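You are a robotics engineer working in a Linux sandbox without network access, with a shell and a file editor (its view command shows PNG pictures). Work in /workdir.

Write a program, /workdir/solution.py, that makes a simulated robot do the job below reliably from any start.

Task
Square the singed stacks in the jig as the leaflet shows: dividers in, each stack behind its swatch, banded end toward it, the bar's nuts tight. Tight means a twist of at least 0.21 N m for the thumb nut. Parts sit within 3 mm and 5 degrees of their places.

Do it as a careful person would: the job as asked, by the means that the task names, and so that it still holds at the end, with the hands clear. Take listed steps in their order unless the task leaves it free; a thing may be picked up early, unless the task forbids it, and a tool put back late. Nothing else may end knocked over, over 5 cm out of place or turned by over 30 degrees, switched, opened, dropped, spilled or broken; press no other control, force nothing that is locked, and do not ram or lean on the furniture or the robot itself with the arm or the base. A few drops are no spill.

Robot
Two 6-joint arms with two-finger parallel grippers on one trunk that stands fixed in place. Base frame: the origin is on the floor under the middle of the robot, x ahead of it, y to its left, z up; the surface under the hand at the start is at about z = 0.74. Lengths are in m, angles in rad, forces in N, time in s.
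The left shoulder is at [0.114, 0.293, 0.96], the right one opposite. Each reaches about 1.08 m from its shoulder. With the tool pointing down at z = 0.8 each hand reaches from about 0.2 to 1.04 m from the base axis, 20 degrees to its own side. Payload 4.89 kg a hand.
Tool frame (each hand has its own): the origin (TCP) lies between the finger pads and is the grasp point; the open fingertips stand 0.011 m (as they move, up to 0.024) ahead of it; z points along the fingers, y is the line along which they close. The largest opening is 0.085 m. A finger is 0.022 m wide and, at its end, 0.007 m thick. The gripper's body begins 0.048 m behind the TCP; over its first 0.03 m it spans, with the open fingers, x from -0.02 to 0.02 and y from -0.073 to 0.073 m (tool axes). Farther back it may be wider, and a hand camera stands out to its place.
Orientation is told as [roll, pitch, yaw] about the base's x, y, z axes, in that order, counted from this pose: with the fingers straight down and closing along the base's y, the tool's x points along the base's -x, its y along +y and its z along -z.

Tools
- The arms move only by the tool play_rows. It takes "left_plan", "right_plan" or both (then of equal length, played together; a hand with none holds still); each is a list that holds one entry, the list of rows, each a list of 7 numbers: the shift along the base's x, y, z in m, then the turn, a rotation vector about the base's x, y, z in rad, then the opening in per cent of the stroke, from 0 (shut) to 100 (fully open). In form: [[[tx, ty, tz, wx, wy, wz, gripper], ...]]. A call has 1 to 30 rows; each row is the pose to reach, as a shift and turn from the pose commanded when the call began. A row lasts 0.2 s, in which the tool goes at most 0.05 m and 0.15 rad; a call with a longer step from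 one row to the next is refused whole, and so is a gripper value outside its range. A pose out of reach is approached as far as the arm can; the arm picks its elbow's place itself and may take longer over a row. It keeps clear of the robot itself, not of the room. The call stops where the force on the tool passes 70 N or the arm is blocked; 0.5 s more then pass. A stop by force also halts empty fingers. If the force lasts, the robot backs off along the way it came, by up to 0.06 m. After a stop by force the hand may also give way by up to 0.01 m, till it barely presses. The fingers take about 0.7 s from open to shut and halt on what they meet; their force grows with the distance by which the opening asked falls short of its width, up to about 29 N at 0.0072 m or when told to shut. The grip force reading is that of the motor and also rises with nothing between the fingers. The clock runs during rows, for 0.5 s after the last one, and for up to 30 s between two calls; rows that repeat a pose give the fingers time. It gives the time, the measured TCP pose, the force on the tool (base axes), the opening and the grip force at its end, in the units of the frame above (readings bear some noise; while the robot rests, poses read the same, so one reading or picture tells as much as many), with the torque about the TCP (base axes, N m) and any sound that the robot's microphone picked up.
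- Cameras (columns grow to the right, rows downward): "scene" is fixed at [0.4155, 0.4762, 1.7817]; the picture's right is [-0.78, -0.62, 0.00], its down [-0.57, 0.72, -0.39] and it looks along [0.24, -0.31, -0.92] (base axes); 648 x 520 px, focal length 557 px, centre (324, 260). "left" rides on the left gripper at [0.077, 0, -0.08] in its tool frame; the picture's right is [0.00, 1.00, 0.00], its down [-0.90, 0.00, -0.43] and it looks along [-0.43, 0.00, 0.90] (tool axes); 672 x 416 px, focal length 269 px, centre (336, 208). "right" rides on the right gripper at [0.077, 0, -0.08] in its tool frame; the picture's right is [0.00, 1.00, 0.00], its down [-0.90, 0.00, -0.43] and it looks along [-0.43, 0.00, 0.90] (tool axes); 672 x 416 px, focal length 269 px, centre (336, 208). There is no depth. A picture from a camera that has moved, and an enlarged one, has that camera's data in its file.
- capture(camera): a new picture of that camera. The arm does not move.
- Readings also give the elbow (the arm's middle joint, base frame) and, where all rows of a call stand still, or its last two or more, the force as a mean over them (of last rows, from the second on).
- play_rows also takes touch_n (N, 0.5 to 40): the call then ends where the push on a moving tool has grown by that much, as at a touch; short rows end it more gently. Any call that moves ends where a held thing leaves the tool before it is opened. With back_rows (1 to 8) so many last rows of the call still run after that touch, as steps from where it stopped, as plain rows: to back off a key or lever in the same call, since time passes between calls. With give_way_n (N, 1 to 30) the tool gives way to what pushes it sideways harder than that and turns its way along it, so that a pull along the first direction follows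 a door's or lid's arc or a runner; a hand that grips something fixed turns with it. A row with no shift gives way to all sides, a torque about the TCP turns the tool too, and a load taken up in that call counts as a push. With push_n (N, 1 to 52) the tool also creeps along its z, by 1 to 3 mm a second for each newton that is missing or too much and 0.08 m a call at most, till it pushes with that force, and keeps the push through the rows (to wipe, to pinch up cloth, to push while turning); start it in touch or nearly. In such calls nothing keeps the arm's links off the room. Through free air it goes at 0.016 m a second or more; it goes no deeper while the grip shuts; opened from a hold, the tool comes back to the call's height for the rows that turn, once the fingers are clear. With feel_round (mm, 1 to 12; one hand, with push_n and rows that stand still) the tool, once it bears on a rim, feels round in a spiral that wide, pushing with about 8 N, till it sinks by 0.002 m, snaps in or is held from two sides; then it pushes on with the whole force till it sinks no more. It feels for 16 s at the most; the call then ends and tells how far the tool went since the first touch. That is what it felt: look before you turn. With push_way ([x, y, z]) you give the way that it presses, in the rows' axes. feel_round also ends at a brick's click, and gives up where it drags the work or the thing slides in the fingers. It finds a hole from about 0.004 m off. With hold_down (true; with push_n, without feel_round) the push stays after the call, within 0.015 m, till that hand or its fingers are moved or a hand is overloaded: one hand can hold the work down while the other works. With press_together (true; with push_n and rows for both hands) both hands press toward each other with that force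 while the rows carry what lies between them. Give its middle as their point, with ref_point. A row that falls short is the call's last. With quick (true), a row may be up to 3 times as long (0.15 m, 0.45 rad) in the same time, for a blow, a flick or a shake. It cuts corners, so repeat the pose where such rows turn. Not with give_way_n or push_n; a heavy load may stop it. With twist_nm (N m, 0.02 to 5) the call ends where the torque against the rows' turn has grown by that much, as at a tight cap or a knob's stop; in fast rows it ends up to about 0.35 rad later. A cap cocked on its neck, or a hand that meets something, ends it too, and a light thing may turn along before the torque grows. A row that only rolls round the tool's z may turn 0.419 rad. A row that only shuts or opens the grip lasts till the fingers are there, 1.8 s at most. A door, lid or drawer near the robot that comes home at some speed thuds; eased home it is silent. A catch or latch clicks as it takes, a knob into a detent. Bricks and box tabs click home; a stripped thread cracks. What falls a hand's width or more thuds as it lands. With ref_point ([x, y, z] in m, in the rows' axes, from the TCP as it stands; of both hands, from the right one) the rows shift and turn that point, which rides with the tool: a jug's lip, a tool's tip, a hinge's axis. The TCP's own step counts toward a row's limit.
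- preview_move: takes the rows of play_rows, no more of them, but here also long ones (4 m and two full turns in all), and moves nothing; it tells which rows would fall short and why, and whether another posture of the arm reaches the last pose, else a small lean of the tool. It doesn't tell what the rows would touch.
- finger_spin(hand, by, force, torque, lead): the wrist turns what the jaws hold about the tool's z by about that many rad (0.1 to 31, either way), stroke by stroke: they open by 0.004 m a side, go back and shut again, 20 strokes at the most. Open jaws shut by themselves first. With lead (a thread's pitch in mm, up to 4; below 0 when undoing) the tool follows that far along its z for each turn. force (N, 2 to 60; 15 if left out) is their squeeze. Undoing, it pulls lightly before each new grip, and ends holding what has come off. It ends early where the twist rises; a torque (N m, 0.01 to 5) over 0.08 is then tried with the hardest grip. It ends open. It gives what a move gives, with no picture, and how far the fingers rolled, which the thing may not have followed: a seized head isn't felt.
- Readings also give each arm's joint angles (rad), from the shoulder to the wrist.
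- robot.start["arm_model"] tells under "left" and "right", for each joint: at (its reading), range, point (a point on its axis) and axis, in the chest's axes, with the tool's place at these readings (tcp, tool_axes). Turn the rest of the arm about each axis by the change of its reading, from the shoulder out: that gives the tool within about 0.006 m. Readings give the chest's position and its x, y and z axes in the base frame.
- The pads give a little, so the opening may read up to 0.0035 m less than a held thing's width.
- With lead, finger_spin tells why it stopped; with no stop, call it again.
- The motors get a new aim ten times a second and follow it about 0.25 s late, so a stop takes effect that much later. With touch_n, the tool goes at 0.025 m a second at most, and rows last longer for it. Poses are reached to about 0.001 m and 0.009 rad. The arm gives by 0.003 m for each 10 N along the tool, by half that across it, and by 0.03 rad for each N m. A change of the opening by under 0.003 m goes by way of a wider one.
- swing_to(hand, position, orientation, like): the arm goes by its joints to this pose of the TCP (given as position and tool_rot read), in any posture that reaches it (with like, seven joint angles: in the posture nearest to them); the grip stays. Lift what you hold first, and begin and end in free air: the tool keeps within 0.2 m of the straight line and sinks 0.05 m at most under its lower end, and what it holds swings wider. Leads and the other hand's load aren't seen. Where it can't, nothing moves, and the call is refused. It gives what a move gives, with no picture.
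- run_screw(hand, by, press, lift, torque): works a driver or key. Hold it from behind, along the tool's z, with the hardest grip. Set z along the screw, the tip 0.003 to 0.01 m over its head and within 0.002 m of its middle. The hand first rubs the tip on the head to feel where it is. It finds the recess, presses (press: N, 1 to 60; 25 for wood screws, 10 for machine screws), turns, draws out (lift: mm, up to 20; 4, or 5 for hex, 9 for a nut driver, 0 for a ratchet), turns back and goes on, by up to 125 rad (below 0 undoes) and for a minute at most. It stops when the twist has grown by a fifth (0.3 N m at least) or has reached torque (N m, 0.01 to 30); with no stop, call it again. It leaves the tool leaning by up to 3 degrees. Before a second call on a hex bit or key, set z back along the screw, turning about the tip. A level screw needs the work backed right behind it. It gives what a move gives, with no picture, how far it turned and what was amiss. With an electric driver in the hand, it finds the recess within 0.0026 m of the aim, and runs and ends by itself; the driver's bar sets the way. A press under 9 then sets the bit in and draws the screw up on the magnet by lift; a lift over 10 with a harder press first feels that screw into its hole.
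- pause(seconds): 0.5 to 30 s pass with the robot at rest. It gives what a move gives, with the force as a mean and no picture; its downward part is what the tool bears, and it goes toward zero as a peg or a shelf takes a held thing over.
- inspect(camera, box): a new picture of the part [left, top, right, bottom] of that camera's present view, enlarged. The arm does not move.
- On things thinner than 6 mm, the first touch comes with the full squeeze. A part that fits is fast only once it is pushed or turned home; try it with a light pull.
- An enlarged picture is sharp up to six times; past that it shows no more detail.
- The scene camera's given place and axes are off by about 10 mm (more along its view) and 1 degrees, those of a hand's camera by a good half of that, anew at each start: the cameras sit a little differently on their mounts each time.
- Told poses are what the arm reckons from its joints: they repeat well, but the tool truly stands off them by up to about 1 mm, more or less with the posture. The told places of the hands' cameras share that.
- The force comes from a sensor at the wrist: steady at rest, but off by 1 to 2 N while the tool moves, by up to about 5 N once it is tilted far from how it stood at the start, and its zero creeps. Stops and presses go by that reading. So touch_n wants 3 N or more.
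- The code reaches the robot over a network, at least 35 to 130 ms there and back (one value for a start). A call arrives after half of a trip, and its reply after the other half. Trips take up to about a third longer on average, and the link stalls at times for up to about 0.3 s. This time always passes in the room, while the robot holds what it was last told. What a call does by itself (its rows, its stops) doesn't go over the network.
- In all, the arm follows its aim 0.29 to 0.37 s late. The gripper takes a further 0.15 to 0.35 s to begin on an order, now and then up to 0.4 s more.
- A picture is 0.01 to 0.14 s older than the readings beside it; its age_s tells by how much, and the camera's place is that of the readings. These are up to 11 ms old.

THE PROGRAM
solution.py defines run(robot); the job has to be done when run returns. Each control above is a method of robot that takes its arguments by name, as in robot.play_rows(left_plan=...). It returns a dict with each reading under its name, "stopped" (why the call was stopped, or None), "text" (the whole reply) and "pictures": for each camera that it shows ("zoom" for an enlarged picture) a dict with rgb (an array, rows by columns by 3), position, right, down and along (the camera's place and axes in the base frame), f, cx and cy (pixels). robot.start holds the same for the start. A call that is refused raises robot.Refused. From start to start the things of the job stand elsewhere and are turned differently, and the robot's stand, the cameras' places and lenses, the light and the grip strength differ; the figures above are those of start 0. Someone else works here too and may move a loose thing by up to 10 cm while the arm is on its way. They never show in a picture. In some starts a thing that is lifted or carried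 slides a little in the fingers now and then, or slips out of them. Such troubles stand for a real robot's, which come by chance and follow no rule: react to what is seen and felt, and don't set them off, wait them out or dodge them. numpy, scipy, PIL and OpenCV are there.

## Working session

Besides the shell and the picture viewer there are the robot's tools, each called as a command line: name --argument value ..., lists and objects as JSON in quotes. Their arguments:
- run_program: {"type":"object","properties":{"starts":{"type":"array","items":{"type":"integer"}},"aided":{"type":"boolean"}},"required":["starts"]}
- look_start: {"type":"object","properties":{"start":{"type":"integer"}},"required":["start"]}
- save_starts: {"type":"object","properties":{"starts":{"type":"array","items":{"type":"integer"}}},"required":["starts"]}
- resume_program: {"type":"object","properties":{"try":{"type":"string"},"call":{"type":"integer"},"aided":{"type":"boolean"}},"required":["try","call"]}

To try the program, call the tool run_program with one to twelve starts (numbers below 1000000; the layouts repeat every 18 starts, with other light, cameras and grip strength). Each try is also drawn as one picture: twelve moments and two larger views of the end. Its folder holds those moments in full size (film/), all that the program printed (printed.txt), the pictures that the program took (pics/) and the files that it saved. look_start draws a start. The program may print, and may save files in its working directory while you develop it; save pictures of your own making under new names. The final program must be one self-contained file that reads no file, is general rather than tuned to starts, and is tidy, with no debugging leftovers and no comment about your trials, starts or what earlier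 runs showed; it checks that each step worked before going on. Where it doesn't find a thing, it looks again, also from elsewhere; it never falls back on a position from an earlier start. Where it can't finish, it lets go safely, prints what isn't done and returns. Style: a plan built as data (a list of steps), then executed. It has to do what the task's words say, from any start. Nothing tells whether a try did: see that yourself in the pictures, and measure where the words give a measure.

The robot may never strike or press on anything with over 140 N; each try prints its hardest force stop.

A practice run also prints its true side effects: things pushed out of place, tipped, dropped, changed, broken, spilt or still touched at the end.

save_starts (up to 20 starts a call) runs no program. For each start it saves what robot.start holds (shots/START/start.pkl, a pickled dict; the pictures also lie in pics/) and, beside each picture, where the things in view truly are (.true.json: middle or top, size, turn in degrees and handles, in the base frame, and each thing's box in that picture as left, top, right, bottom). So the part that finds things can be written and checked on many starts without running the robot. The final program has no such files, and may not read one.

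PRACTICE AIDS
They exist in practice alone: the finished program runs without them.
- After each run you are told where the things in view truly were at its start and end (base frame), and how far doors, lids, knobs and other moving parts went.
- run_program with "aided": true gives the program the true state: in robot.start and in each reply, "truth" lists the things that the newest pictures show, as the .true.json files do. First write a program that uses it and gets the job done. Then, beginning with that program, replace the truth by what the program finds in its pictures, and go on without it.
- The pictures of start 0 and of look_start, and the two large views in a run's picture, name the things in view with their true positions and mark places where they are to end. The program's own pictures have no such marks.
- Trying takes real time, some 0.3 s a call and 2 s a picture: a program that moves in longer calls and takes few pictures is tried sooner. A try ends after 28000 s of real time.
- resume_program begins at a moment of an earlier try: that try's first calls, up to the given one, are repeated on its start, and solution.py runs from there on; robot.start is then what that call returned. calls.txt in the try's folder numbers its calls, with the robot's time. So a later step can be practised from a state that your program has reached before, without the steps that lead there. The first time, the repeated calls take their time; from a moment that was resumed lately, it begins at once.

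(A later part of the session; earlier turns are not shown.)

View /workdir/tmp/a.png

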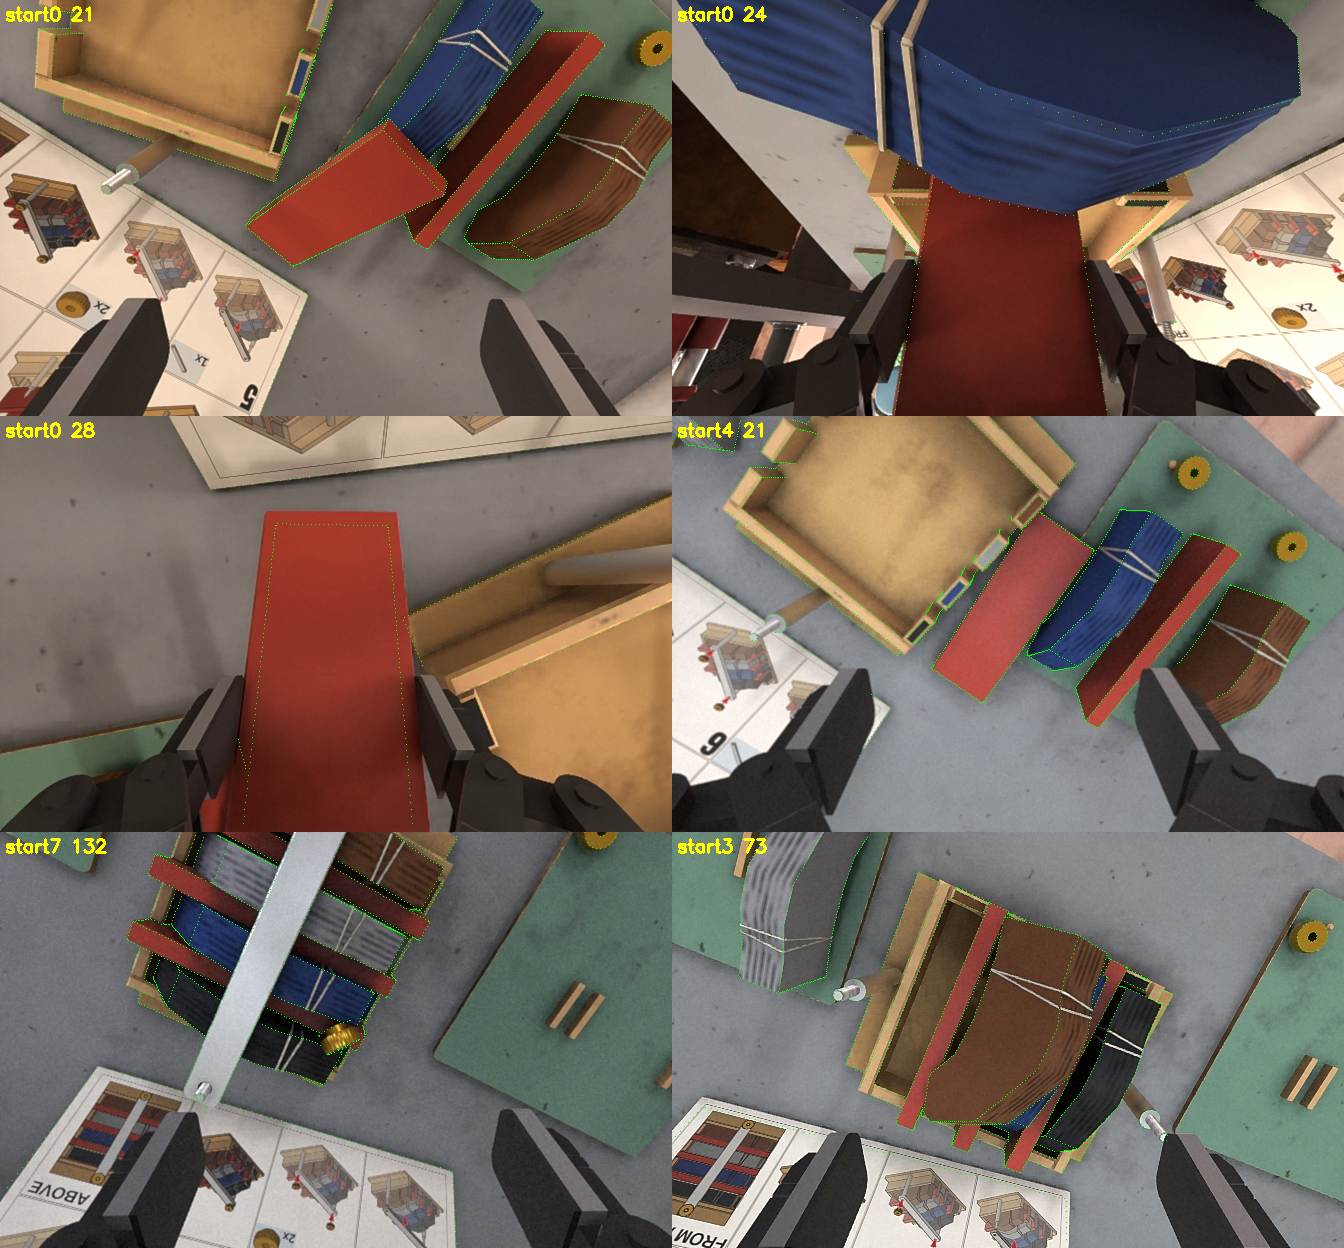

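```bash
cd /workdir && wc -l src/*.py && cat src/00_head.py src/10_shapes.py
```

```text
  116 src/00_head.py
  253 src/10_shapes.py
  455 src/20_vision.py
  140 src/25_hunt.py
  113 src/30_arm.py
  243 src/40_plan.py
  517 src/50_job.py
 1837 total
"""Squares the singed stacks in the jig: dividers, stacks, clamp bar, thumb nuts.

The left arm does the work. Things are found by matching their shapes to the
edges and colours in its camera's pictures. Poses are 4 x 4 matrices in the
base frame; lengths are in m and angles in rad unless a name says otherwise.
"""
import contextlib
import functools
import itertools
from dataclasses import dataclass, field, replace

import cv2
import numpy as np
from scipy.ndimage import maximum_filter1d
from scipy.spatial import ConvexHull
from scipy.spatial.transform import Rotation

MM = 0.001
DEG = np.pi / 180
TABLE_Z = 0.74
BOARD, GUIDES = 8.5 * MM, 20.5 * MM
UP = np.array([0.0, 0.0, 1.0])


class Setback(Exception):
    """An attempt went wrong in a way that a fresh look and a new attempt may mend."""


class GiveUp(Exception):
    """The job cannot be carried on."""


# ---------------------------------------------------------------- geometry

def pose(position=(0, 0, 0), rotation=None):
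    matrix = np.eye(4)
    matrix[:3, 3] = position
    if rotation is not None:
        matrix[:3, :3] = rotation
    return matrix


def shift(x=0.0, y=0.0, z=0.0):
    return pose((x, y, z))


def turn(x=0.0, y=0.0, z=0.0):
    return pose(rotation=Rotation.from_rotvec([x, y, z]).as_matrix())


def inverse(matrix):
    return pose(-matrix[:3, 3] @ matrix[:3, :3], matrix[:3, :3].T)


def raised(matrix, height):
    """The same pose at this height, unless it is higher already."""
    return shift(z=max(height - matrix[2, 3], 0)) @ matrix


def carry(matrix, points):
    return np.asarray(points) @ matrix[:3, :3].T + matrix[:3, 3]


def carry_each(matrices, points):
    """The points as each of many poses carries them."""
    return points @ matrices[:, :3, :3].transpose(0, 2, 1) + matrices[:, None, :3, 3]


def rotvec(matrix):
    return Rotation.from_matrix(matrix[:3, :3]).as_rotvec()


def twist(vector):
    """The pose given by a shift (first three numbers) and a rotation vector."""
    return shift(*vector[:3]) @ turn(*vector[3:])


def twists(vectors):
    places = np.tile(np.eye(4), (len(vectors), 1, 1))
    places[:, :3, 3], places[:, :3, :3] = vectors[:, :3], Rotation.from_rotvec(vectors[:, 3:]).as_matrix()
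    return places


def about(point, motions):
    """The motions, made about this point instead of the origin."""
    return shift(*point) @ motions @ shift(*-np.asarray(point))


def untwist(matrix):
    return np.r_[matrix[:3, 3], rotvec(matrix)]


def heading(matrix):
    return np.arctan2(matrix[1, 0], matrix[0, 0])


def upright(matrix):
    return matrix[2, 2] > np.cos(3 * DEG)


def unit(vectors):
    return vectors / np.maximum(np.linalg.norm(vectors, axis=-1, keepdims=True), 1e-12)


def wrap(angle):
    return (angle + np.pi) % (2 * np.pi) - np.pi


def span(half, step):
    count = int(round(half / step))
    return np.arange(-count, count + 1) * step


POINTING_DOWN = pose(rotation=np.diag([-1.0, 1.0, -1.0]))


# ------------------------------------------------- shapes (drawn up in mm)

def block(*ranges):
    return np.array(list(itertools.product(*ranges)), float)


def ring(x, y, z, radius, sides=16):
    angles = np.arange(sides) * 2 * np.pi / sides
    radius = radius / np.cos(np.pi / sides) ** 0.67
    return np.c_[x + radius * np.cos(angles), y + radius * np.sin(angles), np.full(sides, z)]


def post(x, y, zs, radius):
    return np.vstack([ring(x, y, z, radius, 8) for z in zs])


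def chain(corners):
    return list(zip(corners[:-1], corners[1:]))


def loop(corners):
    return chain([*corners, corners[0]])


def frame(xs, ys, z):
    return loop([(xs[0], ys[0], z), (xs[1], ys[0], z), (xs[1], ys[1], z), (xs[0], ys[1], z)])


def uprights(xs, ys, zs):
    return [((x, y, zs[0]), (x, y, zs[1])) for x in xs for y in ys]


def along(segments, step):
    """Points spread along the segments, and the segments' directions there."""
    points, tangents = [], []
    for start, end in np.array(segments, float):
        count = max(1, int(np.linalg.norm(end - start) / step))
        points.append(start + np.outer((np.arange(count) + 0.5) / count, end - start))
        tangents.append(np.tile(unit(end - start), (count, 1)))
    return np.vstack(points) * MM, np.vstack(tangents)


def skin(clouds, step):
    """Points about a step apart on the hulls of the clouds."""
    points = []
    for cloud in clouds:
        for triangle in cloud[ConvexHull(cloud).simplices]:
            count = int(1.5 * np.linalg.norm(triangle - np.roll(triangle, 1, 0), axis=1).max() / step) + 1
            shares = np.indices((count + 1, count + 1)).reshape(2, -1).T / count
            shares = shares[shares.sum(1) < 1.0001]
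            points.append(np.c_[shares, 1 - shares.sum(1)] @ triangle)
    points = np.vstack(clouds + points)
    return points[np.unique(np.floor(points / step), axis=0, return_index=True)[1]] * MM


class Solids:
    """Convex pieces, for telling what they hide and how near a point comes to them."""

    def __init__(self, clouds):
        self.clouds, self.corners = [cloud * MM for cloud in clouds], np.vstack(clouds) * MM
        faces = [np.unique(ConvexHull(cloud * MM).equations.round(7), axis=0) for cloud in clouds]
        most = max(map(len, faces))
        self.planes = np.array([np.resize(face, (most, 4)) for face in faces], np.float32)

    def heights(self, points):
        points = np.asarray(points, np.float32)
        return np.tensordot(points, self.planes[..., :3], (-1, -1)) + self.planes[..., 3]

    def distance(self, points):
        return self.heights(points).max(-1).min(-1)

    def hide(self, points, eye, skin):
        """Which points the pieces, grown by skin, hide from the eye."""
        near, far = self.heights(points) - skin, self.heights(eye) - skin
        with np.errstate(all="ignore"):
            cut = near / (near - far)
        enter = np.where((near > 0) & (far <= 0), cut, 0).max(-1)
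        leave = np.where((near <= 0) & (far > 0), cut, 1).min(-1)
        return ((enter < leave) & ~((near > 0) & (far > 0)).any(-1)).any(-1)


class Shape:
    """Solid pieces, coloured spots, and edges: those on top, those at the sides, and those that show once it has tipped."""

    def __init__(self, name, clouds, spots, top_edges, side_edges, under_edges=(), step=3.0, period=360):
        self.name, self.period = name, period
        self.solids, self.skin = Solids(clouds), skin(clouds, 3 * step)
        self.edges = along(top_edges + side_edges, step)
        self.all_edges = along([*top_edges, *side_edges, *under_edges], step)
        self.outline = along(top_edges, 4 * step)
        self.spots = np.array(spots, float) * MM
        self.low, self.high = self.solids.corners.min(0), self.solids.corners.max(0)
        self.middle = (self.low + self.high) / 2
        lattice = block(*np.linspace(self.low, self.high, 9)[1:-1].T)
        self.core = np.vstack([lattice[self.solids.distance(lattice) < 0], self.spots - (0, 0, 3 * MM)])


PITCH, SLOT, FLOOR, WALL, SHOULDER, STUD_TIP = 52.45, 16.95, 12.4, 55.4, 120.0, 150.0
BAYS = [-1.5 * PITCH, -0.5 * PITCH, 0.5 * PITCH, 1.5 * PITCH]
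SLOTS = [-PITCH, 0.0, PITCH]
STUDS = [(-123.0, -4.0), (123.0, -4.0)]


def jig_shape():
    """x runs from stud to stud, the swatches are on the -y wall, z = 0 is the table."""
    base, brim = ((-136.8, 136.8), (-103, 103)), WALL - 2
    clouds = [block(*base, (0, FLOOR))]
    top = [edge for edge in frame(*base, FLOOR) if edge[0][0] == edge[1][0]]
    other = [edge for edge in frame(*base, FLOOR) if edge not in top]
    spots = [(x, y, FLOOR) for x in (-50, 0, 50) for y in (-40, 0, 40)]
    for side in (-1, 1):
        clouds.append(block((side * 96.4, side * 108.4), (-103, 103), (FLOOR, brim)))
        top += [((side * 96.4, -90, brim), (side * 96.4, 90, brim)),
                ((side * 106.4, -100, WALL), (side * 106.4, 100, WALL))]
        spots += [(side * 102, y, WALL) for y in (-80, -40, 40, 80)]
        for bay in BAYS:
            xs, ys = (bay - (PITCH - SLOT) / 2, bay + (PITCH - SLOT) / 2), (side * 91, side * 103)
            clouds.append(block(xs, ys, (FLOOR, brim)))
            other += uprights([x for x in xs if abs(x) < 90], ys, (FLOOR, brim))
            if side > 0:
                top += [edge for edge in frame(xs, ys, brim) if abs(edge[0][0] + edge[1][0]) < 180]
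                spots.append((bay, 97, WALL))
    for bay in BAYS:
        top += frame((bay - 14.05, bay + 14.05), (-101, -93), WALL + 0.2)
        other += loop([(bay + x, -103.8, z) for x, z in ((-14, 21.4), (14, 21.4), (14, 51.1), (-14, 51.1))])
    for x, y in STUDS:
        clouds += [post(x, y, (FLOOR, SHOULDER), 7.8), post(x, y, (SHOULDER, STUD_TIP - 1), 4)]
        top += loop(ring(x, y, SHOULDER, 8, 8))
        other += loop(ring(x, y, STUD_TIP, 3, 8))
    return Shape("jig", clouds, spots, top, other)


def divider_shape():
    """x is the thickness, y the length, z = 0 the foot."""
    xs, ys = (-8, 8), (-103, 103)
    return Shape("divider", [block(xs, ys, (0, 69.8))], [(0, y, 69.8) for y in range(-96, 97, 16)], frame(xs, ys, 69.8),
                 frame(xs, ys, 0) + uprights(xs, ys, (0, 69.8)), step=2.5, period=180)


STACK_SIDE = [(-83.2, 0), (-88.9, 83.8), (-60.5, 89.7), (-32.6, 103.5), (-2.9, 105.7), (55.9, 75.8), (87.9, 29.9),
              (88.9, 15.9), (61.1, 0), (30.7, 19.6), (2.0, 21.8), (-26.8, 18.8), (-55.2, 11.8)]


def stack_shape():
    """x is the thickness, y the length with the band toward -y, z = 0 the feet."""
    half = 16.05
    pieces = [(0, 1, 2, 12), (12, 2, 3, 11), (11, 3, 4, 10), (10, 4, 5, 9), (9, 5, 6, 7, 8)]
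    clouds = [np.array([(x, *STACK_SIDE[i]) for x in (-half, half) for i in piece]) for piece in pieces]
    top, other = [], []
    for x in (-half, half):
        corners = [(x, *corner) for corner in STACK_SIDE]
        top += chain(corners[1:7])
        other += chain(corners[6:] + corners[:2])
    across = [((-half, *corner), (half, *corner)) for corner in STACK_SIDE]
    spots = along(chain([(0, *corner) for corner in STACK_SIDE[3:7]]) + [((0, -85, 84), (0, -62, 89))], 10)[0]
    return Shape("stack", clouds, spots / MM, top + [across[1], across[6]], other + [across[i] for i in (0, 5, 7)],
                 [across[8]], step=2.5)


def bar_shape():
    """x is the width, y the length, z = 0 the underside."""
    def face(z):
        return ([((x, -131, z), (x, 131, z)) for x in (-13.95, 13.95)] + [((-9, y, z), (9, y, z)) for y in (-136.85, 136.85)]
                + loop(ring(0, -123, z, 5.1, 12)) + loop(ring(0, 123, z, 5.1, 12)))

    return Shape("bar", [block((-14, 14), (-137, 137), (0, 14))], [(0, y, 14) for y in range(-110, 111, 20)],
                 face(14), [], face(0), period=180)


def nut_shape():
    def face(z):
        return loop(ring(0, 0, z, 14, 24)) + loop(ring(0, 0, z, 4.3, 10))

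    return Shape("nut", [post(0, 0, (0, 16.5), 14.5)], ring(0, 0, 16.5, 9, 8), face(16.5), [], face(0), period=1)


def leaflet_shape():
    """A card that leans back from its foot at -y."""
    def on_face(x, part):
        return x, -96.5 + 133.5 * part, 265 * part

    face = [on_face(-210, 0), on_face(210, 0), on_face(210, 1), on_face(-210, 1)]
    return Shape("leaflet", [np.array(face + [(-210, 96.5, 0), (210, 96.5, 0)])],
                 [on_face(x, part) for x in range(-200, 201, 50) for part in (0.02, 0.43)],
                 chain([on_face(-210, 0.6), *face[:2], on_face(210, 0.6)]),
                 chain([on_face(210, 0.6), *face[2:], on_face(-210, 0.6)]), step=6)


def snag_shape():
    """Whatever a fingertip has met: a block just ahead of it."""
    xs, ys = (-11, 11), (-4, 4)
    return Shape("snag", [block(xs, ys, (0, 5))], [(0, 0, 0)], frame(xs, ys, 0), [])


JIG, DIVIDER, STACK, BAR, NUT = jig_shape(), divider_shape(), stack_shape(), bar_shape(), nut_shape()
LEAFLET, SNAG = leaflet_shape(), snag_shape()


def finger_reach(opening):
    """How far the fingertips stand ahead of the TCP at this opening."""
    return np.interp(opening, [0, 0.018, 0.035, 0.051, 0.07, 0.085], [24, 23.7, 22.8, 20.7, 16.2, 10.8]) * MM


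def finger_pieces(opening):
    """Pads, finger backs, knuckles and links in the tool's frame, in mm."""
    inner, tip = opening / MM / 2, finger_reach(opening) / MM
    elbow = np.interp(opening, [0.018, 0.085], [-69, -89])
    clouds = []
    for side in (-1, 1):
        outlines = [(11, [(inner, tip), (inner + 8, tip), (inner, tip - 38), (inner + 8, tip - 38)]),
                    (7.5, [(inner + 8, tip - 6), (inner + 14.5, tip - 6), (inner + 8, tip - 42), (inner + 14.5, tip - 42)]),
                    (14, [(inner + 2, tip - 38), (inner + 14.5, tip - 39), (inner + 31, tip - 45), (inner + 33, tip - 52),
                          (68, elbow), (62, elbow - 7), (20, -85), (inner + 1, tip - 48)])]
        clouds += [np.array([(x, side * y, z) for x in (-half, half) for y, z in outline]) for half, outline in outlines]
    return clouds


PALM = block((-19, 19), (-32, 32), (-85, -49))
HAND_BODY = skin([PALM, post(0, 0, (-85, -150), 39), post(0, 0, (-150, -220), 47),
                  block((30, 97), (-24, 24), (-120, -100)), block((60, 97), (-24, 24), (-120, -76)),
                  block((-58, -30), (-20, 20), (-123, -84))], 7)
JOINT_BALL = skin([np.vstack([ring(0, 0, -60 * np.sin(angle), 60 * np.cos(angle)) for angle in (0, 0.5, 1, 1.45)])], 20)


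@functools.lru_cache
def hand_points(*openings_mm):
    """Points on the hand, in the tool's frame, with the fingers at each of these openings."""
    return np.vstack([skin(finger_pieces(opening * MM), 4) for opening in openings_mm] + [HAND_BODY])


@dataclass(eq=False)
class Thing:
    shape: Shape
    colour: str
    pose: np.ndarray
    seat: np.ndarray = None

    def __str__(self):
        return f"{self.colour} {self.shape.name}"

    @property
    def middle(self):
        return carry(self.pose, self.shape.middle)

    @property
    def corners(self):
        return carry(self.pose, self.shape.solids.corners)

    def distance_from(self, place):
        """How far its farthest corner is from where it would be at another pose."""
        return np.linalg.norm(self.corners - carry(place, self.shape.solids.corners), axis=1).max()
```

```bash
cd /workdir && cat src/20_vision.py
```

```text
# ------------------------------------------------------------------ vision

def without(things, *left_out):
    return [thing for thing in things if thing not in left_out]


def camera_pose(picture):
    axes = np.array([picture["right"], picture["down"], picture["along"]]).T
    return pose(picture["position"], Rotation.from_matrix(axes).as_matrix())


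@dataclass
class Camera:
    """The hand camera's told place on the tool, how far it truly is from there, and its idea of grey."""
    mount: np.ndarray
    error: np.ndarray = field(default_factory=pose)
    grey: np.ndarray = field(default_factory=lambda: np.full(3, 120.0))


class View:
    """One picture, with its edges sorted by direction."""

    DIRECTIONS = 12

    def __init__(self, picture, camera, opening):
        self.camera, self.told, self.earlier = camera, camera_pose(picture), None
        self.focal, self.centre = picture["f"], np.array([picture["cx"], picture["cy"]]) - 0.5
        self.rgb = np.asarray(picture["rgb"], np.uint8)
        self.size = np.array(self.rgb.shape[1::-1])
        self.hand = Solids(finger_pieces(opening + 3 * MM) + [PALM])
        tones = np.log(self.rgb + np.float32(25))
        self.tones = cv2.GaussianBlur(tones, (0, 0), 0.7)
        self.gaps, self.grain = self.edge_gaps(cv2.GaussianBlur(tones, (0, 0), 1.0))
        self.cache = {}

    @classmethod
    def edge_gaps(cls, tones):
        """For each direction, every pixel's distance, in quarter pixels, to the nearest edge that runs that way."""
        dx, dy = (cv2.Sobel(tones, cv2.CV_32F, *order) / 8 for order in ((1, 0), (0, 1)))
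        channel = (dx ** 2 + dy ** 2).argmax(2)[..., None]
        dx, dy = (np.take_along_axis(slope, channel, 2)[..., 0] for slope in (dx, dy))
        grain = float(np.percentile(np.hypot(dx, dy), 30))
        level = max(0.012, 2.6 * grain) * 4000
        edges = cv2.Canny(np.int16(dx * 4000), np.int16(dy * 4000), level, 1.6 * level, L2gradient=True) > 0
        runs = np.arctan2(dx, -dy)
        gaps = [cv2.distanceTransform(np.uint8(~(edges & (np.cos(2 * (runs - way)) > np.cos(40 * DEG)))), cv2.DIST_L2, 3)
                for way in np.arange(cls.DIRECTIONS) * np.pi / cls.DIRECTIONS]
        return np.uint8(np.minimum(gaps, 63) * 4 + 0.5), grain

    @property
    def pose(self):
        return self.told @ self.camera.error

    @property
    def eye(self):
        return self.pose[:3, 3]

    @property
    def tool(self):
        return self.told @ inverse(self.camera.mount)

    def pixels(self, seen):
        """Picture places of points given in the camera's frame."""
        return seen[..., :2] / np.maximum(seen[..., 2:], 0.005) * self.focal + self.centre

    def project(self, points):
        return self.pixels(carry(inverse(self.pose), points))

    def remembered(self, name, make):
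        state = self.camera.error.tobytes(), self.camera.grey.tobytes()
        if self.cache.get(name, [None])[0] != state:
            self.cache[name] = state, make()
        return self.cache[name][1]

    def free_pixels(self):
        """The picture without its border and without the fingers."""
        free = np.zeros(self.rgb.shape[:2], np.uint8)
        free[4:-4, 4:-4] = 1
        for cloud in self.hand.clouds:
            cv2.fillConvexPoly(free, cv2.convexHull(np.int32(self.project(carry(self.tool, cloud)))), 0)
        return free > 0

    def lookup(self, pixels):
        """Rows and columns for picture places, and whether the picture shows them."""
        columns, rows = np.moveaxis(np.clip(pixels + 0.5, 0, self.size - 1).astype(np.intp), -1, 0)
        return rows, columns, self.remembered("free", self.free_pixels)[rows, columns]

    def likeness(self, colour):
        return self.remembered(colour, lambda: likeness(cv2.blur(np.float32(self.rgb), (3, 3)), self.camera.grey, colour))

    def novelty(self):
        """How much each pixel differs from the earlier picture from this place, from 0 to 1."""
        if self.earlier is None:
            return np.float32(0.7)
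        change = cv2.GaussianBlur(self.tones - np.log(self.earlier + np.float32(25)), (0, 0), 1.5)
        change = np.abs(change - np.median(change)).max(2)
        return np.clip(cv2.dilate(change, np.ones((5, 5))) / 0.15, 0, 1)

    def depths(self, things):
        """For each pixel, how far along the view the nearest of the things is."""
        depths = np.full(self.rgb.shape[:2], 9, np.float32)
        for thing in things:
            relative = inverse(self.pose) @ thing.pose
            for cloud, planes in zip(thing.shape.solids.clouds, thing.shape.solids.planes @ inverse(relative)):
                outline = cv2.convexHull(np.int32(self.pixels(carry(relative, cloud)) + 0.5))
                rows, columns = np.nonzero(cv2.fillConvexPoly(np.zeros(depths.shape, np.uint8), outline, 1))
                rays = np.c_[(np.c_[columns, rows] - self.centre) / self.focal, np.ones(len(rows))]
                front = planes[planes[:, 3] > 0]
                entries = (front[:, 3] / np.maximum(-rays @ front[:, :3].T, 1e-6)).max(1, initial=0)
                depths[rows, columns] = np.minimum(depths[rows, columns], entries)
        return depths

    def spot(self, seen, depths=None):
        """Rows and columns for points in the camera's frame, and whether they show in front of the depths."""
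        rows, columns, shown = self.lookup(self.pixels(seen))
        return rows, columns, shown if depths is None else shown & (seen[..., 2] < depths[rows, columns] + 8 * MM)

    def edge_misses(self, seen, tangents, depths=None):
        """How far edge points (camera frame) lie from like edges in the picture: in px, in m, and if shown."""
        rows, columns, shown = self.spot(seen, depths)
        runs = tangents[..., :2] * seen[..., 2:] - seen[..., :2] * tangents[..., 2:]
        way = np.rint(np.arctan2(runs[..., 1], runs[..., 0]) * self.DIRECTIONS / np.pi).astype(np.intp)
        gaps = self.gaps[way % self.DIRECTIONS, rows, columns] * np.float32(0.25)
        return gaps, gaps * seen[..., 2] / self.focal, shown

    def hidden(self, points, things, own=None):
        """Which points the fingers or the things hide. own is the thing whose points they are."""
        hidden = np.zeros(len(points), bool)
        screens = [(thing.shape.solids, thing.pose, -0.5 * MM if thing is own else MM) for thing in things]
        for solids, place, grown in screens + [(self.hand, self.tool, MM)]:
            local = inverse(place)
            hidden[~hidden] = solids.hide(carry(local, points[~hidden]), carry(local, self.eye), grown)
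        return hidden

    def visible_edges(self, thing, others):
        """The thing's edge points that nothing hides, and their directions, in its own frame."""
        points, tangents = thing.shape.edges if thing.pose[2, 2] > 0.9 else thing.shape.all_edges
        pixels = self.project(carry(thing.pose, points))
        keep = np.flatnonzero(((pixels > 3) & (pixels < self.size - 4)).all(1))
        keep = keep[~self.hidden(carry(thing.pose, points[keep]), [thing, *without(others, thing)], thing)]
        return points[keep], tangents[keep]

    def contrasts(self, place, points, tangents, steps):
        """For edge points: their pixels, their normals, and the picture's contrast at steps (px) along those."""
        pixels = self.project(carry(place, points))
        runs = unit(self.project(carry(place, points + 1e-4 * tangents)) - pixels)
        normals = np.c_[-runs[:, 1], runs[:, 0]]
        grid = (pixels[:, None, None] + steps[:, None, None] * normals[:, None, None]
                + np.arange(-2, 3)[:, None] * runs[:, None, None]).reshape(len(points), -1, 2).astype(np.float32)
        profiles = cv2.remap(self.tones, grid[..., 0], grid[..., 1], cv2.INTER_CUBIC, borderMode=cv2.BORDER_REPLICATE)
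        profiles = np.exp(profiles.reshape(len(points), len(steps), 5, 3).mean(2))
        return pixels, normals, np.linalg.norm((profiles[:, 2:] - profiles[:, :-2]) / profiles.mean(1, keepdims=True), axis=2)

    def match_edges(self, place, points, tangents, radius):
        """Finds the picture's edge within radius of each point: the points, their pixels, the normals there."""
        radii = np.clip(radius * self.focal / carry(inverse(self.pose) @ place, points)[:, 2], 1.5, 14)
        steps = span(np.ceil(radii.max()) + 1.5, 0.5)
        pixels, normals, slopes = self.contrasts(place, points, tangents, steps)
        before, peak, after = slopes[:, :-2], slopes[:, 1:-1], slopes[:, 2:]
        floor = max(0.014, 2 * self.grain)
        merit = ((peak >= before) & (peak > after) & (peak > floor)) * np.sqrt(np.minimum(peak, 0.2))
        merit = merit * np.exp(-(steps[2:-2] / radii[:, None]) ** 2) * (np.abs(steps[2:-2]) <= radii[:, None])
        best = np.arange(len(points)), merit.argmax(1)
        offsets = steps[2:-2][best[1]] + 0.25 * (before - after)[best] / np.minimum((before - 2 * peak + after)[best], -1e-9)
        found = merit[best] > 0
        return points[found], (pixels + offsets[:, None] * normals)[found], normals[found]


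def likeness(rgb, grey, colour):
    """How well pixels pass for a named colour, from 0 to 1, going by their tint against grey."""
    red, green, blue = np.moveaxis(np.log((rgb + 6) / (grey + 6)), -1, 0)
    features = red - green, green - blue, (red + green + blue) / 3
    outside = [np.maximum(low - value, value - high) / soft
               for value, (low, high), soft in zip(features, COLOURS[colour], (0.08, 0.08, 0.2))]
    return np.clip(1 - np.max(outside, 0), 0, 1).astype(np.float32)


# Ranges of log(red / green), log(green / blue) and log brightness.
COLOURS = {
    "red": ((0.55, 2.0), (-0.2, 0.4), (-2.0, 0.5)),
    "blue": ((-1.0, -0.15), (-1.3, -0.3), (-2.0, 0.5)),
    "brown": ((0.3, 0.6), (0.15, 0.6), (-1.8, -0.2)),
    "black": ((-0.15, 0.12), (-0.2, 0.12), (-3.0, -0.75)),
    "grey": ((-0.08, 0.1), (-0.15, 0.08), (-0.5, 0.8)),
    "steel": ((-0.08, 0.1), (-0.15, 0.1), (-0.6, 1.2)),
    "brass": ((-0.05, 0.5), (0.55, 2.5), (-1.5, 1.2)),
    "wooden": ((0.15, 0.4), (0.22, 0.7), (-0.7, 0.7)),
    "green": ((-0.7, -0.15), (0.0, 0.4), (-1.0, 0.5)),
    "white": ((-0.05, 0.18), (-0.05, 0.25), (0.3, 1.5)),
}


def grey_of(views):
    """What grey looks like to a camera: the middle of the pixels with little tint."""
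    pixels = np.concatenate([view.rgb[view.free_pixels()][::17] for view in views]).astype(float)
    tint = np.zeros(2)
    for limit in (0.3, 0.15, 0.08):
        tints = np.diff(np.log(pixels + 6), axis=1)
        plain = (np.abs(tints - tint).max(1) < limit) & (pixels.sum(1) > 100)
        tint = np.median(tints[plain], 0)
    return np.median(pixels[plain], 0)


def edge_rows(view, place, points, pixels, normals):
    """Misses in px, and how they change as the thing (own frame) or the camera (own frame) moves."""
    relative = inverse(view.pose) @ place
    seen = carry(relative, points)
    misses = ((pixels - view.pixels(seen)) * normals).sum(1)
    pull = np.c_[normals, -(normals * seen[:, :2]).sum(1) / seen[:, 2]] * view.focal / seen[:, 2:]
    own = pull @ relative[:3, :3]
    return misses, np.c_[own, np.cross(points, own)], -np.c_[pull, np.cross(seen, pull)]


def solve(misses, slopes, scale, prior_misses, prior_slopes):
    """One robust least-squares step, held by a prior."""
    weights = EDGE_WEIGHT / (1 + (misses / scale) ** 2)
    return np.linalg.solve(slopes.T @ (slopes * weights[:, None]) + prior_slopes.T @ prior_slopes,
                           slopes.T @ (misses * weights) + prior_slopes.T @ prior_misses)


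EDGE_WEIGHT = 0.5


def freedom(x, y, z, about_x, about_y, about_z):
    """How far a thing may be from where it is expected, in its own frame: mm, then degrees."""
    return np.array([x * MM, y * MM, z * MM, about_x * DEG, about_y * DEG, about_z * DEG])


STANDING = freedom(20, 20, 1.0, 0.3, 0.3, 10)
FREE = freedom(20, 20, 10, 6, 6, 10)


def fit(thing, views, others, leeway=STANDING, expected=None, radii=(3, 1.6, 0.9), axes=pose()):
    """Moves the thing's pose onto the edges in the views. Returns the share of its edges that they show.

    The leeway counts from the expected pose, in axes that ride with the thing.
    """
    expected = thing.pose if expected is None else expected
    back = inverse(axes)
    to_axes = np.block([[back[:3, :3], np.cross(back[:3, 3], back[:3, :3].T).T], [np.zeros((3, 3)), back[:3, :3]]])
    for radius in radii:
        visible = [(view, *view.visible_edges(thing, others)) for view in views]
        visible = [entry for entry in visible if len(entry[1]) >= 6]
        if not visible:
            return 0.0
        for _ in range(2):
            matches = [(view, view.match_edges(thing.pose, *edges, radius * MM)) for view, *edges in visible]
            for _ in range(3):
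                misses, slopes, _ = map(np.concatenate, zip(*(edge_rows(view, thing.pose, *match) for view, match in matches)))
                strayed = untwist(inverse(expected @ axes) @ thing.pose @ axes)
                step = solve(misses, slopes, 0.2 + 0.4 * radius, -strayed / leeway, to_axes / leeway[:, None])
                thing.pose = thing.pose @ twist(step)
    return support(thing, views, others)


def edge_weights(shape, points, tangents):
    """Weights by which the few points on a thing's ends count about as much as the many on its sides."""
    sides = (np.abs(tangents[:, 1]) > 0.5) & (np.abs(points[:, 1]) < 0.85 * shape.high[1])
    return np.where(sides, 1, np.clip(sides.sum() / max((~sides).sum(), 1), 1, 4)).astype(np.float32)


def support(thing, views, others):
    """The share of the thing's visible edges that the pictures show."""
    hits = total = 0
    for view in views:
        points, tangents = view.visible_edges(thing, others)
        relative = inverse(view.pose) @ thing.pose
        in_pixels, in_metres, _ = view.edge_misses(carry(relative, points), tangents @ relative[:3, :3].T)
        weights = edge_weights(thing.shape, points, tangents)
        hits, total = hits + weights @ ((in_pixels < 1.2) | (in_metres < 0.7 * MM)), total + weights.sum()
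    return float(hits / max(total, 15))


def crispness(thing, views, others):
    """How strong the pictures' contrast is right on the thing's visible edges, from 0 to 1."""
    strength = total = 0
    for view in views:
        points, tangents = view.visible_edges(thing, others)
        if len(points):
            slopes = view.contrasts(thing.pose, points, tangents, span(0.5, 0.5))[2][:, 0]
            weights = edge_weights(thing.shape, points, tangents)
            strength, total = strength + weights @ np.sqrt(np.minimum(slopes / 0.25, 1)), total + weights.sum()
    return float(strength / max(total, 15))


def best_fit(thing, views, others, starts, leeway, axes=pose()):
    """Fits the thing from each of several starts and keeps the crispest result. Returns its support."""
    expected, results = thing.pose, []
    for start in [expected, *starts]:
        thing.pose = start
        share = fit(thing, views, others, leeway, expected, (4, 2, 1, 0.6), axes)
        strayed = np.linalg.norm(thing.corners - carry(expected, thing.shape.solids.corners), axis=1).mean()
        results.append((crispness(thing, views, others) - 0.03 * min(strayed / (3 * MM), 1), share, thing.pose))
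    _, share, thing.pose = max(results, key=lambda result: result[0])
    return share


def tint(thing, views, others):
    """How well what shows of the thing's top, or of its whole body, has its colour, from 0 to 1."""
    def share(points, screens):
        marks = []
        for view in views:
            rows, columns, shown = view.lookup(view.project(points))
            shown[shown] = ~view.hidden(points[shown], screens, thing)
            marks.append(view.likeness(thing.colour)[rows[shown], columns[shown]])
        marks = np.concatenate(marks)
        return float(marks.sum() / max(len(marks), 0.3 * len(points)))

    others = without(others, thing)
    return max(share(carry(thing.pose, thing.shape.spots), [thing, *others]),
               share(carry(thing.pose, thing.shape.core[::3]), others))


def certainty(thing, views, others):
    return support(thing, views, others) * tint(thing, views, others)


def in_batches(function, places):
    return np.concatenate([function(places[first:first + 400]) for first in range(0, len(places), 400)])


def rate(thing, places, view, edges, slack):
    """How well each of many poses of a thing agrees with a view's edges and colours, from 0 to 1."""
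    def rate_batch(relative):
        _, misses, shown = view.edge_misses(carry_each(relative, points), tangents @ relative[:, :3, :3].transpose(0, 2, 1))
        rows, columns, spotted = view.spot(carry_each(relative, spots))
        on_edges = (np.clip(1 - misses / slack, 0, 1) * shown) @ weights / np.maximum(shown @ weights, 0.7 * weights.sum())
        in_colour = (view.likeness(thing.colour)[rows, columns] * spotted).sum(1) / np.maximum(spotted.sum(1), 1)
        return on_edges * (0.2 + 0.8 * in_colour)

    points, tangents, spots = (np.float32(values) for values in (*edges, thing.shape.spots))
    weights = edge_weights(thing.shape, points, tangents)
    return in_batches(rate_batch, np.float32(inverse(view.pose) @ places))


def nudges(x=0, y=0, z=0, about_x=0, about_y=0, about_z=0):
    """All poses on a grid of shifts along and turns about the axes."""
    return twists(block(*(np.atleast_1d(values) for values in (x, y, z, about_x, about_y, about_z))))


def snap(thing, views, others, places, slack):
    """Gives the thing the one among nearby poses that its visible edges agree with best."""
    scores = np.zeros(len(places))
    for view in views:
        points, tangents = view.visible_edges(thing, others)
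        stride = 1 + len(points) // 120
        if len(points) >= 6:
            scores += len(points) * rate(thing, places, view, (points[::stride], tangents[::stride]), slack)
    if scores.any():
        thing.pose = places[scores.argmax()]


def level_tries(thing, step, count, heights=0):
    """Poses round a thing's own: shifted on the level, and turned by as much at its ends."""
    angle = 0 if thing.shape is NUT else span(count * step, step) / thing.shape.high[:2].max()
    tries = nudges(span(count * step, step), span(count * step, step), heights, about_z=angle)
    return shift(*thing.pose[:3, 3]) @ tries @ pose(rotation=thing.pose[:3, :3])


def search(shape, colour, views, cells, stances, count):
    """Rough poses of a shape over cells (x, y), in the given stances at any heading; the best come first."""
    def scores_of(tries, stride):
        edges = [values[::stride] for values in shape.outline]
        return np.sort([rate(Thing(shape, colour, None), tries, view, edges, 9 * MM) for view in views], 0)[-2:].mean(0)

    places = []
    for stance in stances:
        crown, votes = np.c_[cells, np.full(len(cells), carry(stance, shape.spots)[:, 2].mean())], []
        for view in views:
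            rows, columns, shown = view.lookup(view.project(crown))
            votes.append(cv2.dilate(view.likeness(colour), np.ones((7, 7)))[rows, columns] * shown)
        spots = np.tile(np.eye(4), (len(cells), 1, 1))
        spots[:, :2, 3] = cells
        spots = spots[np.sort(votes, 0)[-2:].min(0) > 0.5]
        for angle in np.arange(0, shape.period, 6) * DEG:
            tries = spots @ turn(z=angle) @ stance
            if len(tries) > 200:
                tries = tries[np.argsort(-scores_of(tries, len(shape.outline[0]) // 9))[:200]]
            places.append(tries)
    places, found = np.concatenate(places), []
    scores = scores_of(places, 1) if len(places) else np.zeros(1)
    while len(found) < count and scores.max() > 0.15:
        found.append(places[scores.argmax()])
        near = np.linalg.norm(places[:, :3, 3] - found[-1][:3, 3], axis=1) < 20 * MM
        aligned = (places[:, :3, :3] * found[-1][:3, :3]).sum((1, 2)) > 2.85
        scores[near & (aligned | (shape is NUT))] = 0
    return found


def overlaps(thing, others):
    core = carry(thing.pose, thing.shape.core)
    return any((other.shape.solids.distance(carry(inverse(other.pose), core)) < 0).mean() > 0.1
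               for other in without(others, thing))


def fit_freely(thing, views, others):
    """Fits a thing at any tilt, and levels it if it then nearly stands. Returns how certain it is there."""
    if thing.shape.period < 360 and thing.pose[2, 2] < 0:
        thing.pose = thing.pose @ about(thing.shape.middle, turn(x=np.pi))
    fit(thing, views, others, FREE, axes=shift(*thing.shape.middle))
    tilt = np.cross(thing.pose[:3, 2], UP)
    if thing.pose[2, 2] > np.cos((12 if thing.shape is NUT else 1.7) * DEG):
        thing.pose = about(thing.middle, turn(*tilt)) @ thing.pose
        fit(thing, views, others, STANDING, radii=(0.9,))
    return certainty(thing, views, others)


def settle(thing, views, others, reach):
    """Fits a thing that stands within reach of where it is believed. Returns how certain it is there."""
    snap(thing, views, others, level_tries(thing, reach / 3, 3), reach / 1.5)
    snap(thing, views, others, level_tries(thing, reach / 8, 2, span(4 * MM, 4 * MM)), 3 * MM)
    return fit_freely(thing, views, others)


def detect(shape, colour, views, cells, others, stances):
    """Things of this shape and colour as (certainty, thing), the likeliest first."""
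    found = []
    for place in search(shape, colour, views, cells, stances, 8):
        for half_turn in range(1 + (shape.period == 360)):
            thing = Thing(shape, colour, shift(*place[:3, 3]) @ turn(z=half_turn * np.pi) @ pose(rotation=place[:3, :3]))
            if not overlaps(thing, others):
                found.append((settle(thing, views, others, 15 * MM), thing))
    return sorted(found, key=lambda entry: -entry[0])


def sight(thing, view, reach):
    """A copy of the thing, put where it seems to be to a camera that may be off by reach, and its support."""
    copy, away = Thing(thing.shape, thing.colour, thing.pose), unit(thing.middle - view.eye)
    for step in (reach / 4, reach / 12):
        tries = level_tries(copy, step, 4)
        snap(copy, [view], [], np.concatenate([shift(*away * depth) @ tries for depth in span(4 * step, 2 * step)]),
             max(2 * step, 3 * MM))
    return copy, fit(copy, [view], [], freedom(20, 20, 20, 1.5, 1.5, 10))


def calibrate(jig, views):
    """Finds the camera's error from views of the jig from many sides. Returns each view's support."""
    camera = views[0].camera
    leeway = np.r_[freedom(50, 50, 5, 0.3, 0.3, 30), freedom(10, 10, 20, 1.5, 1.5, 1.5)]
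    for reach in (25 * MM, 10 * MM, 5 * MM):
        sightings = [(view, *sight(jig, view, reach)) for view in views]
        matches = [(view, view.match_edges(copy.pose, *view.visible_edges(copy, []), 0.9 * MM))
                   for view, copy, share in sightings if share > 0.5]
        if len(matches) < 3:
            break
        level = shift(*jig.pose[:2, 3], TABLE_Z) @ turn(z=heading(jig.pose))
        for scale in (20, 8, 3, 1.5, 1, 1, 1):
            rows = [edge_rows(view, jig.pose, *match) for view, match in matches]
            misses, of_jig, of_camera = map(np.concatenate, zip(*rows))
            step = solve(misses, np.c_[of_jig, of_camera], scale,
                         -np.r_[untwist(inverse(level) @ jig.pose), untwist(camera.error)] / leeway, np.diag(1 / leeway))
            jig.pose, camera.error = jig.pose @ twist(step[:6]), camera.error @ twist(step[6:])
    return np.array([support(jig, [view], []) for view in views])
```

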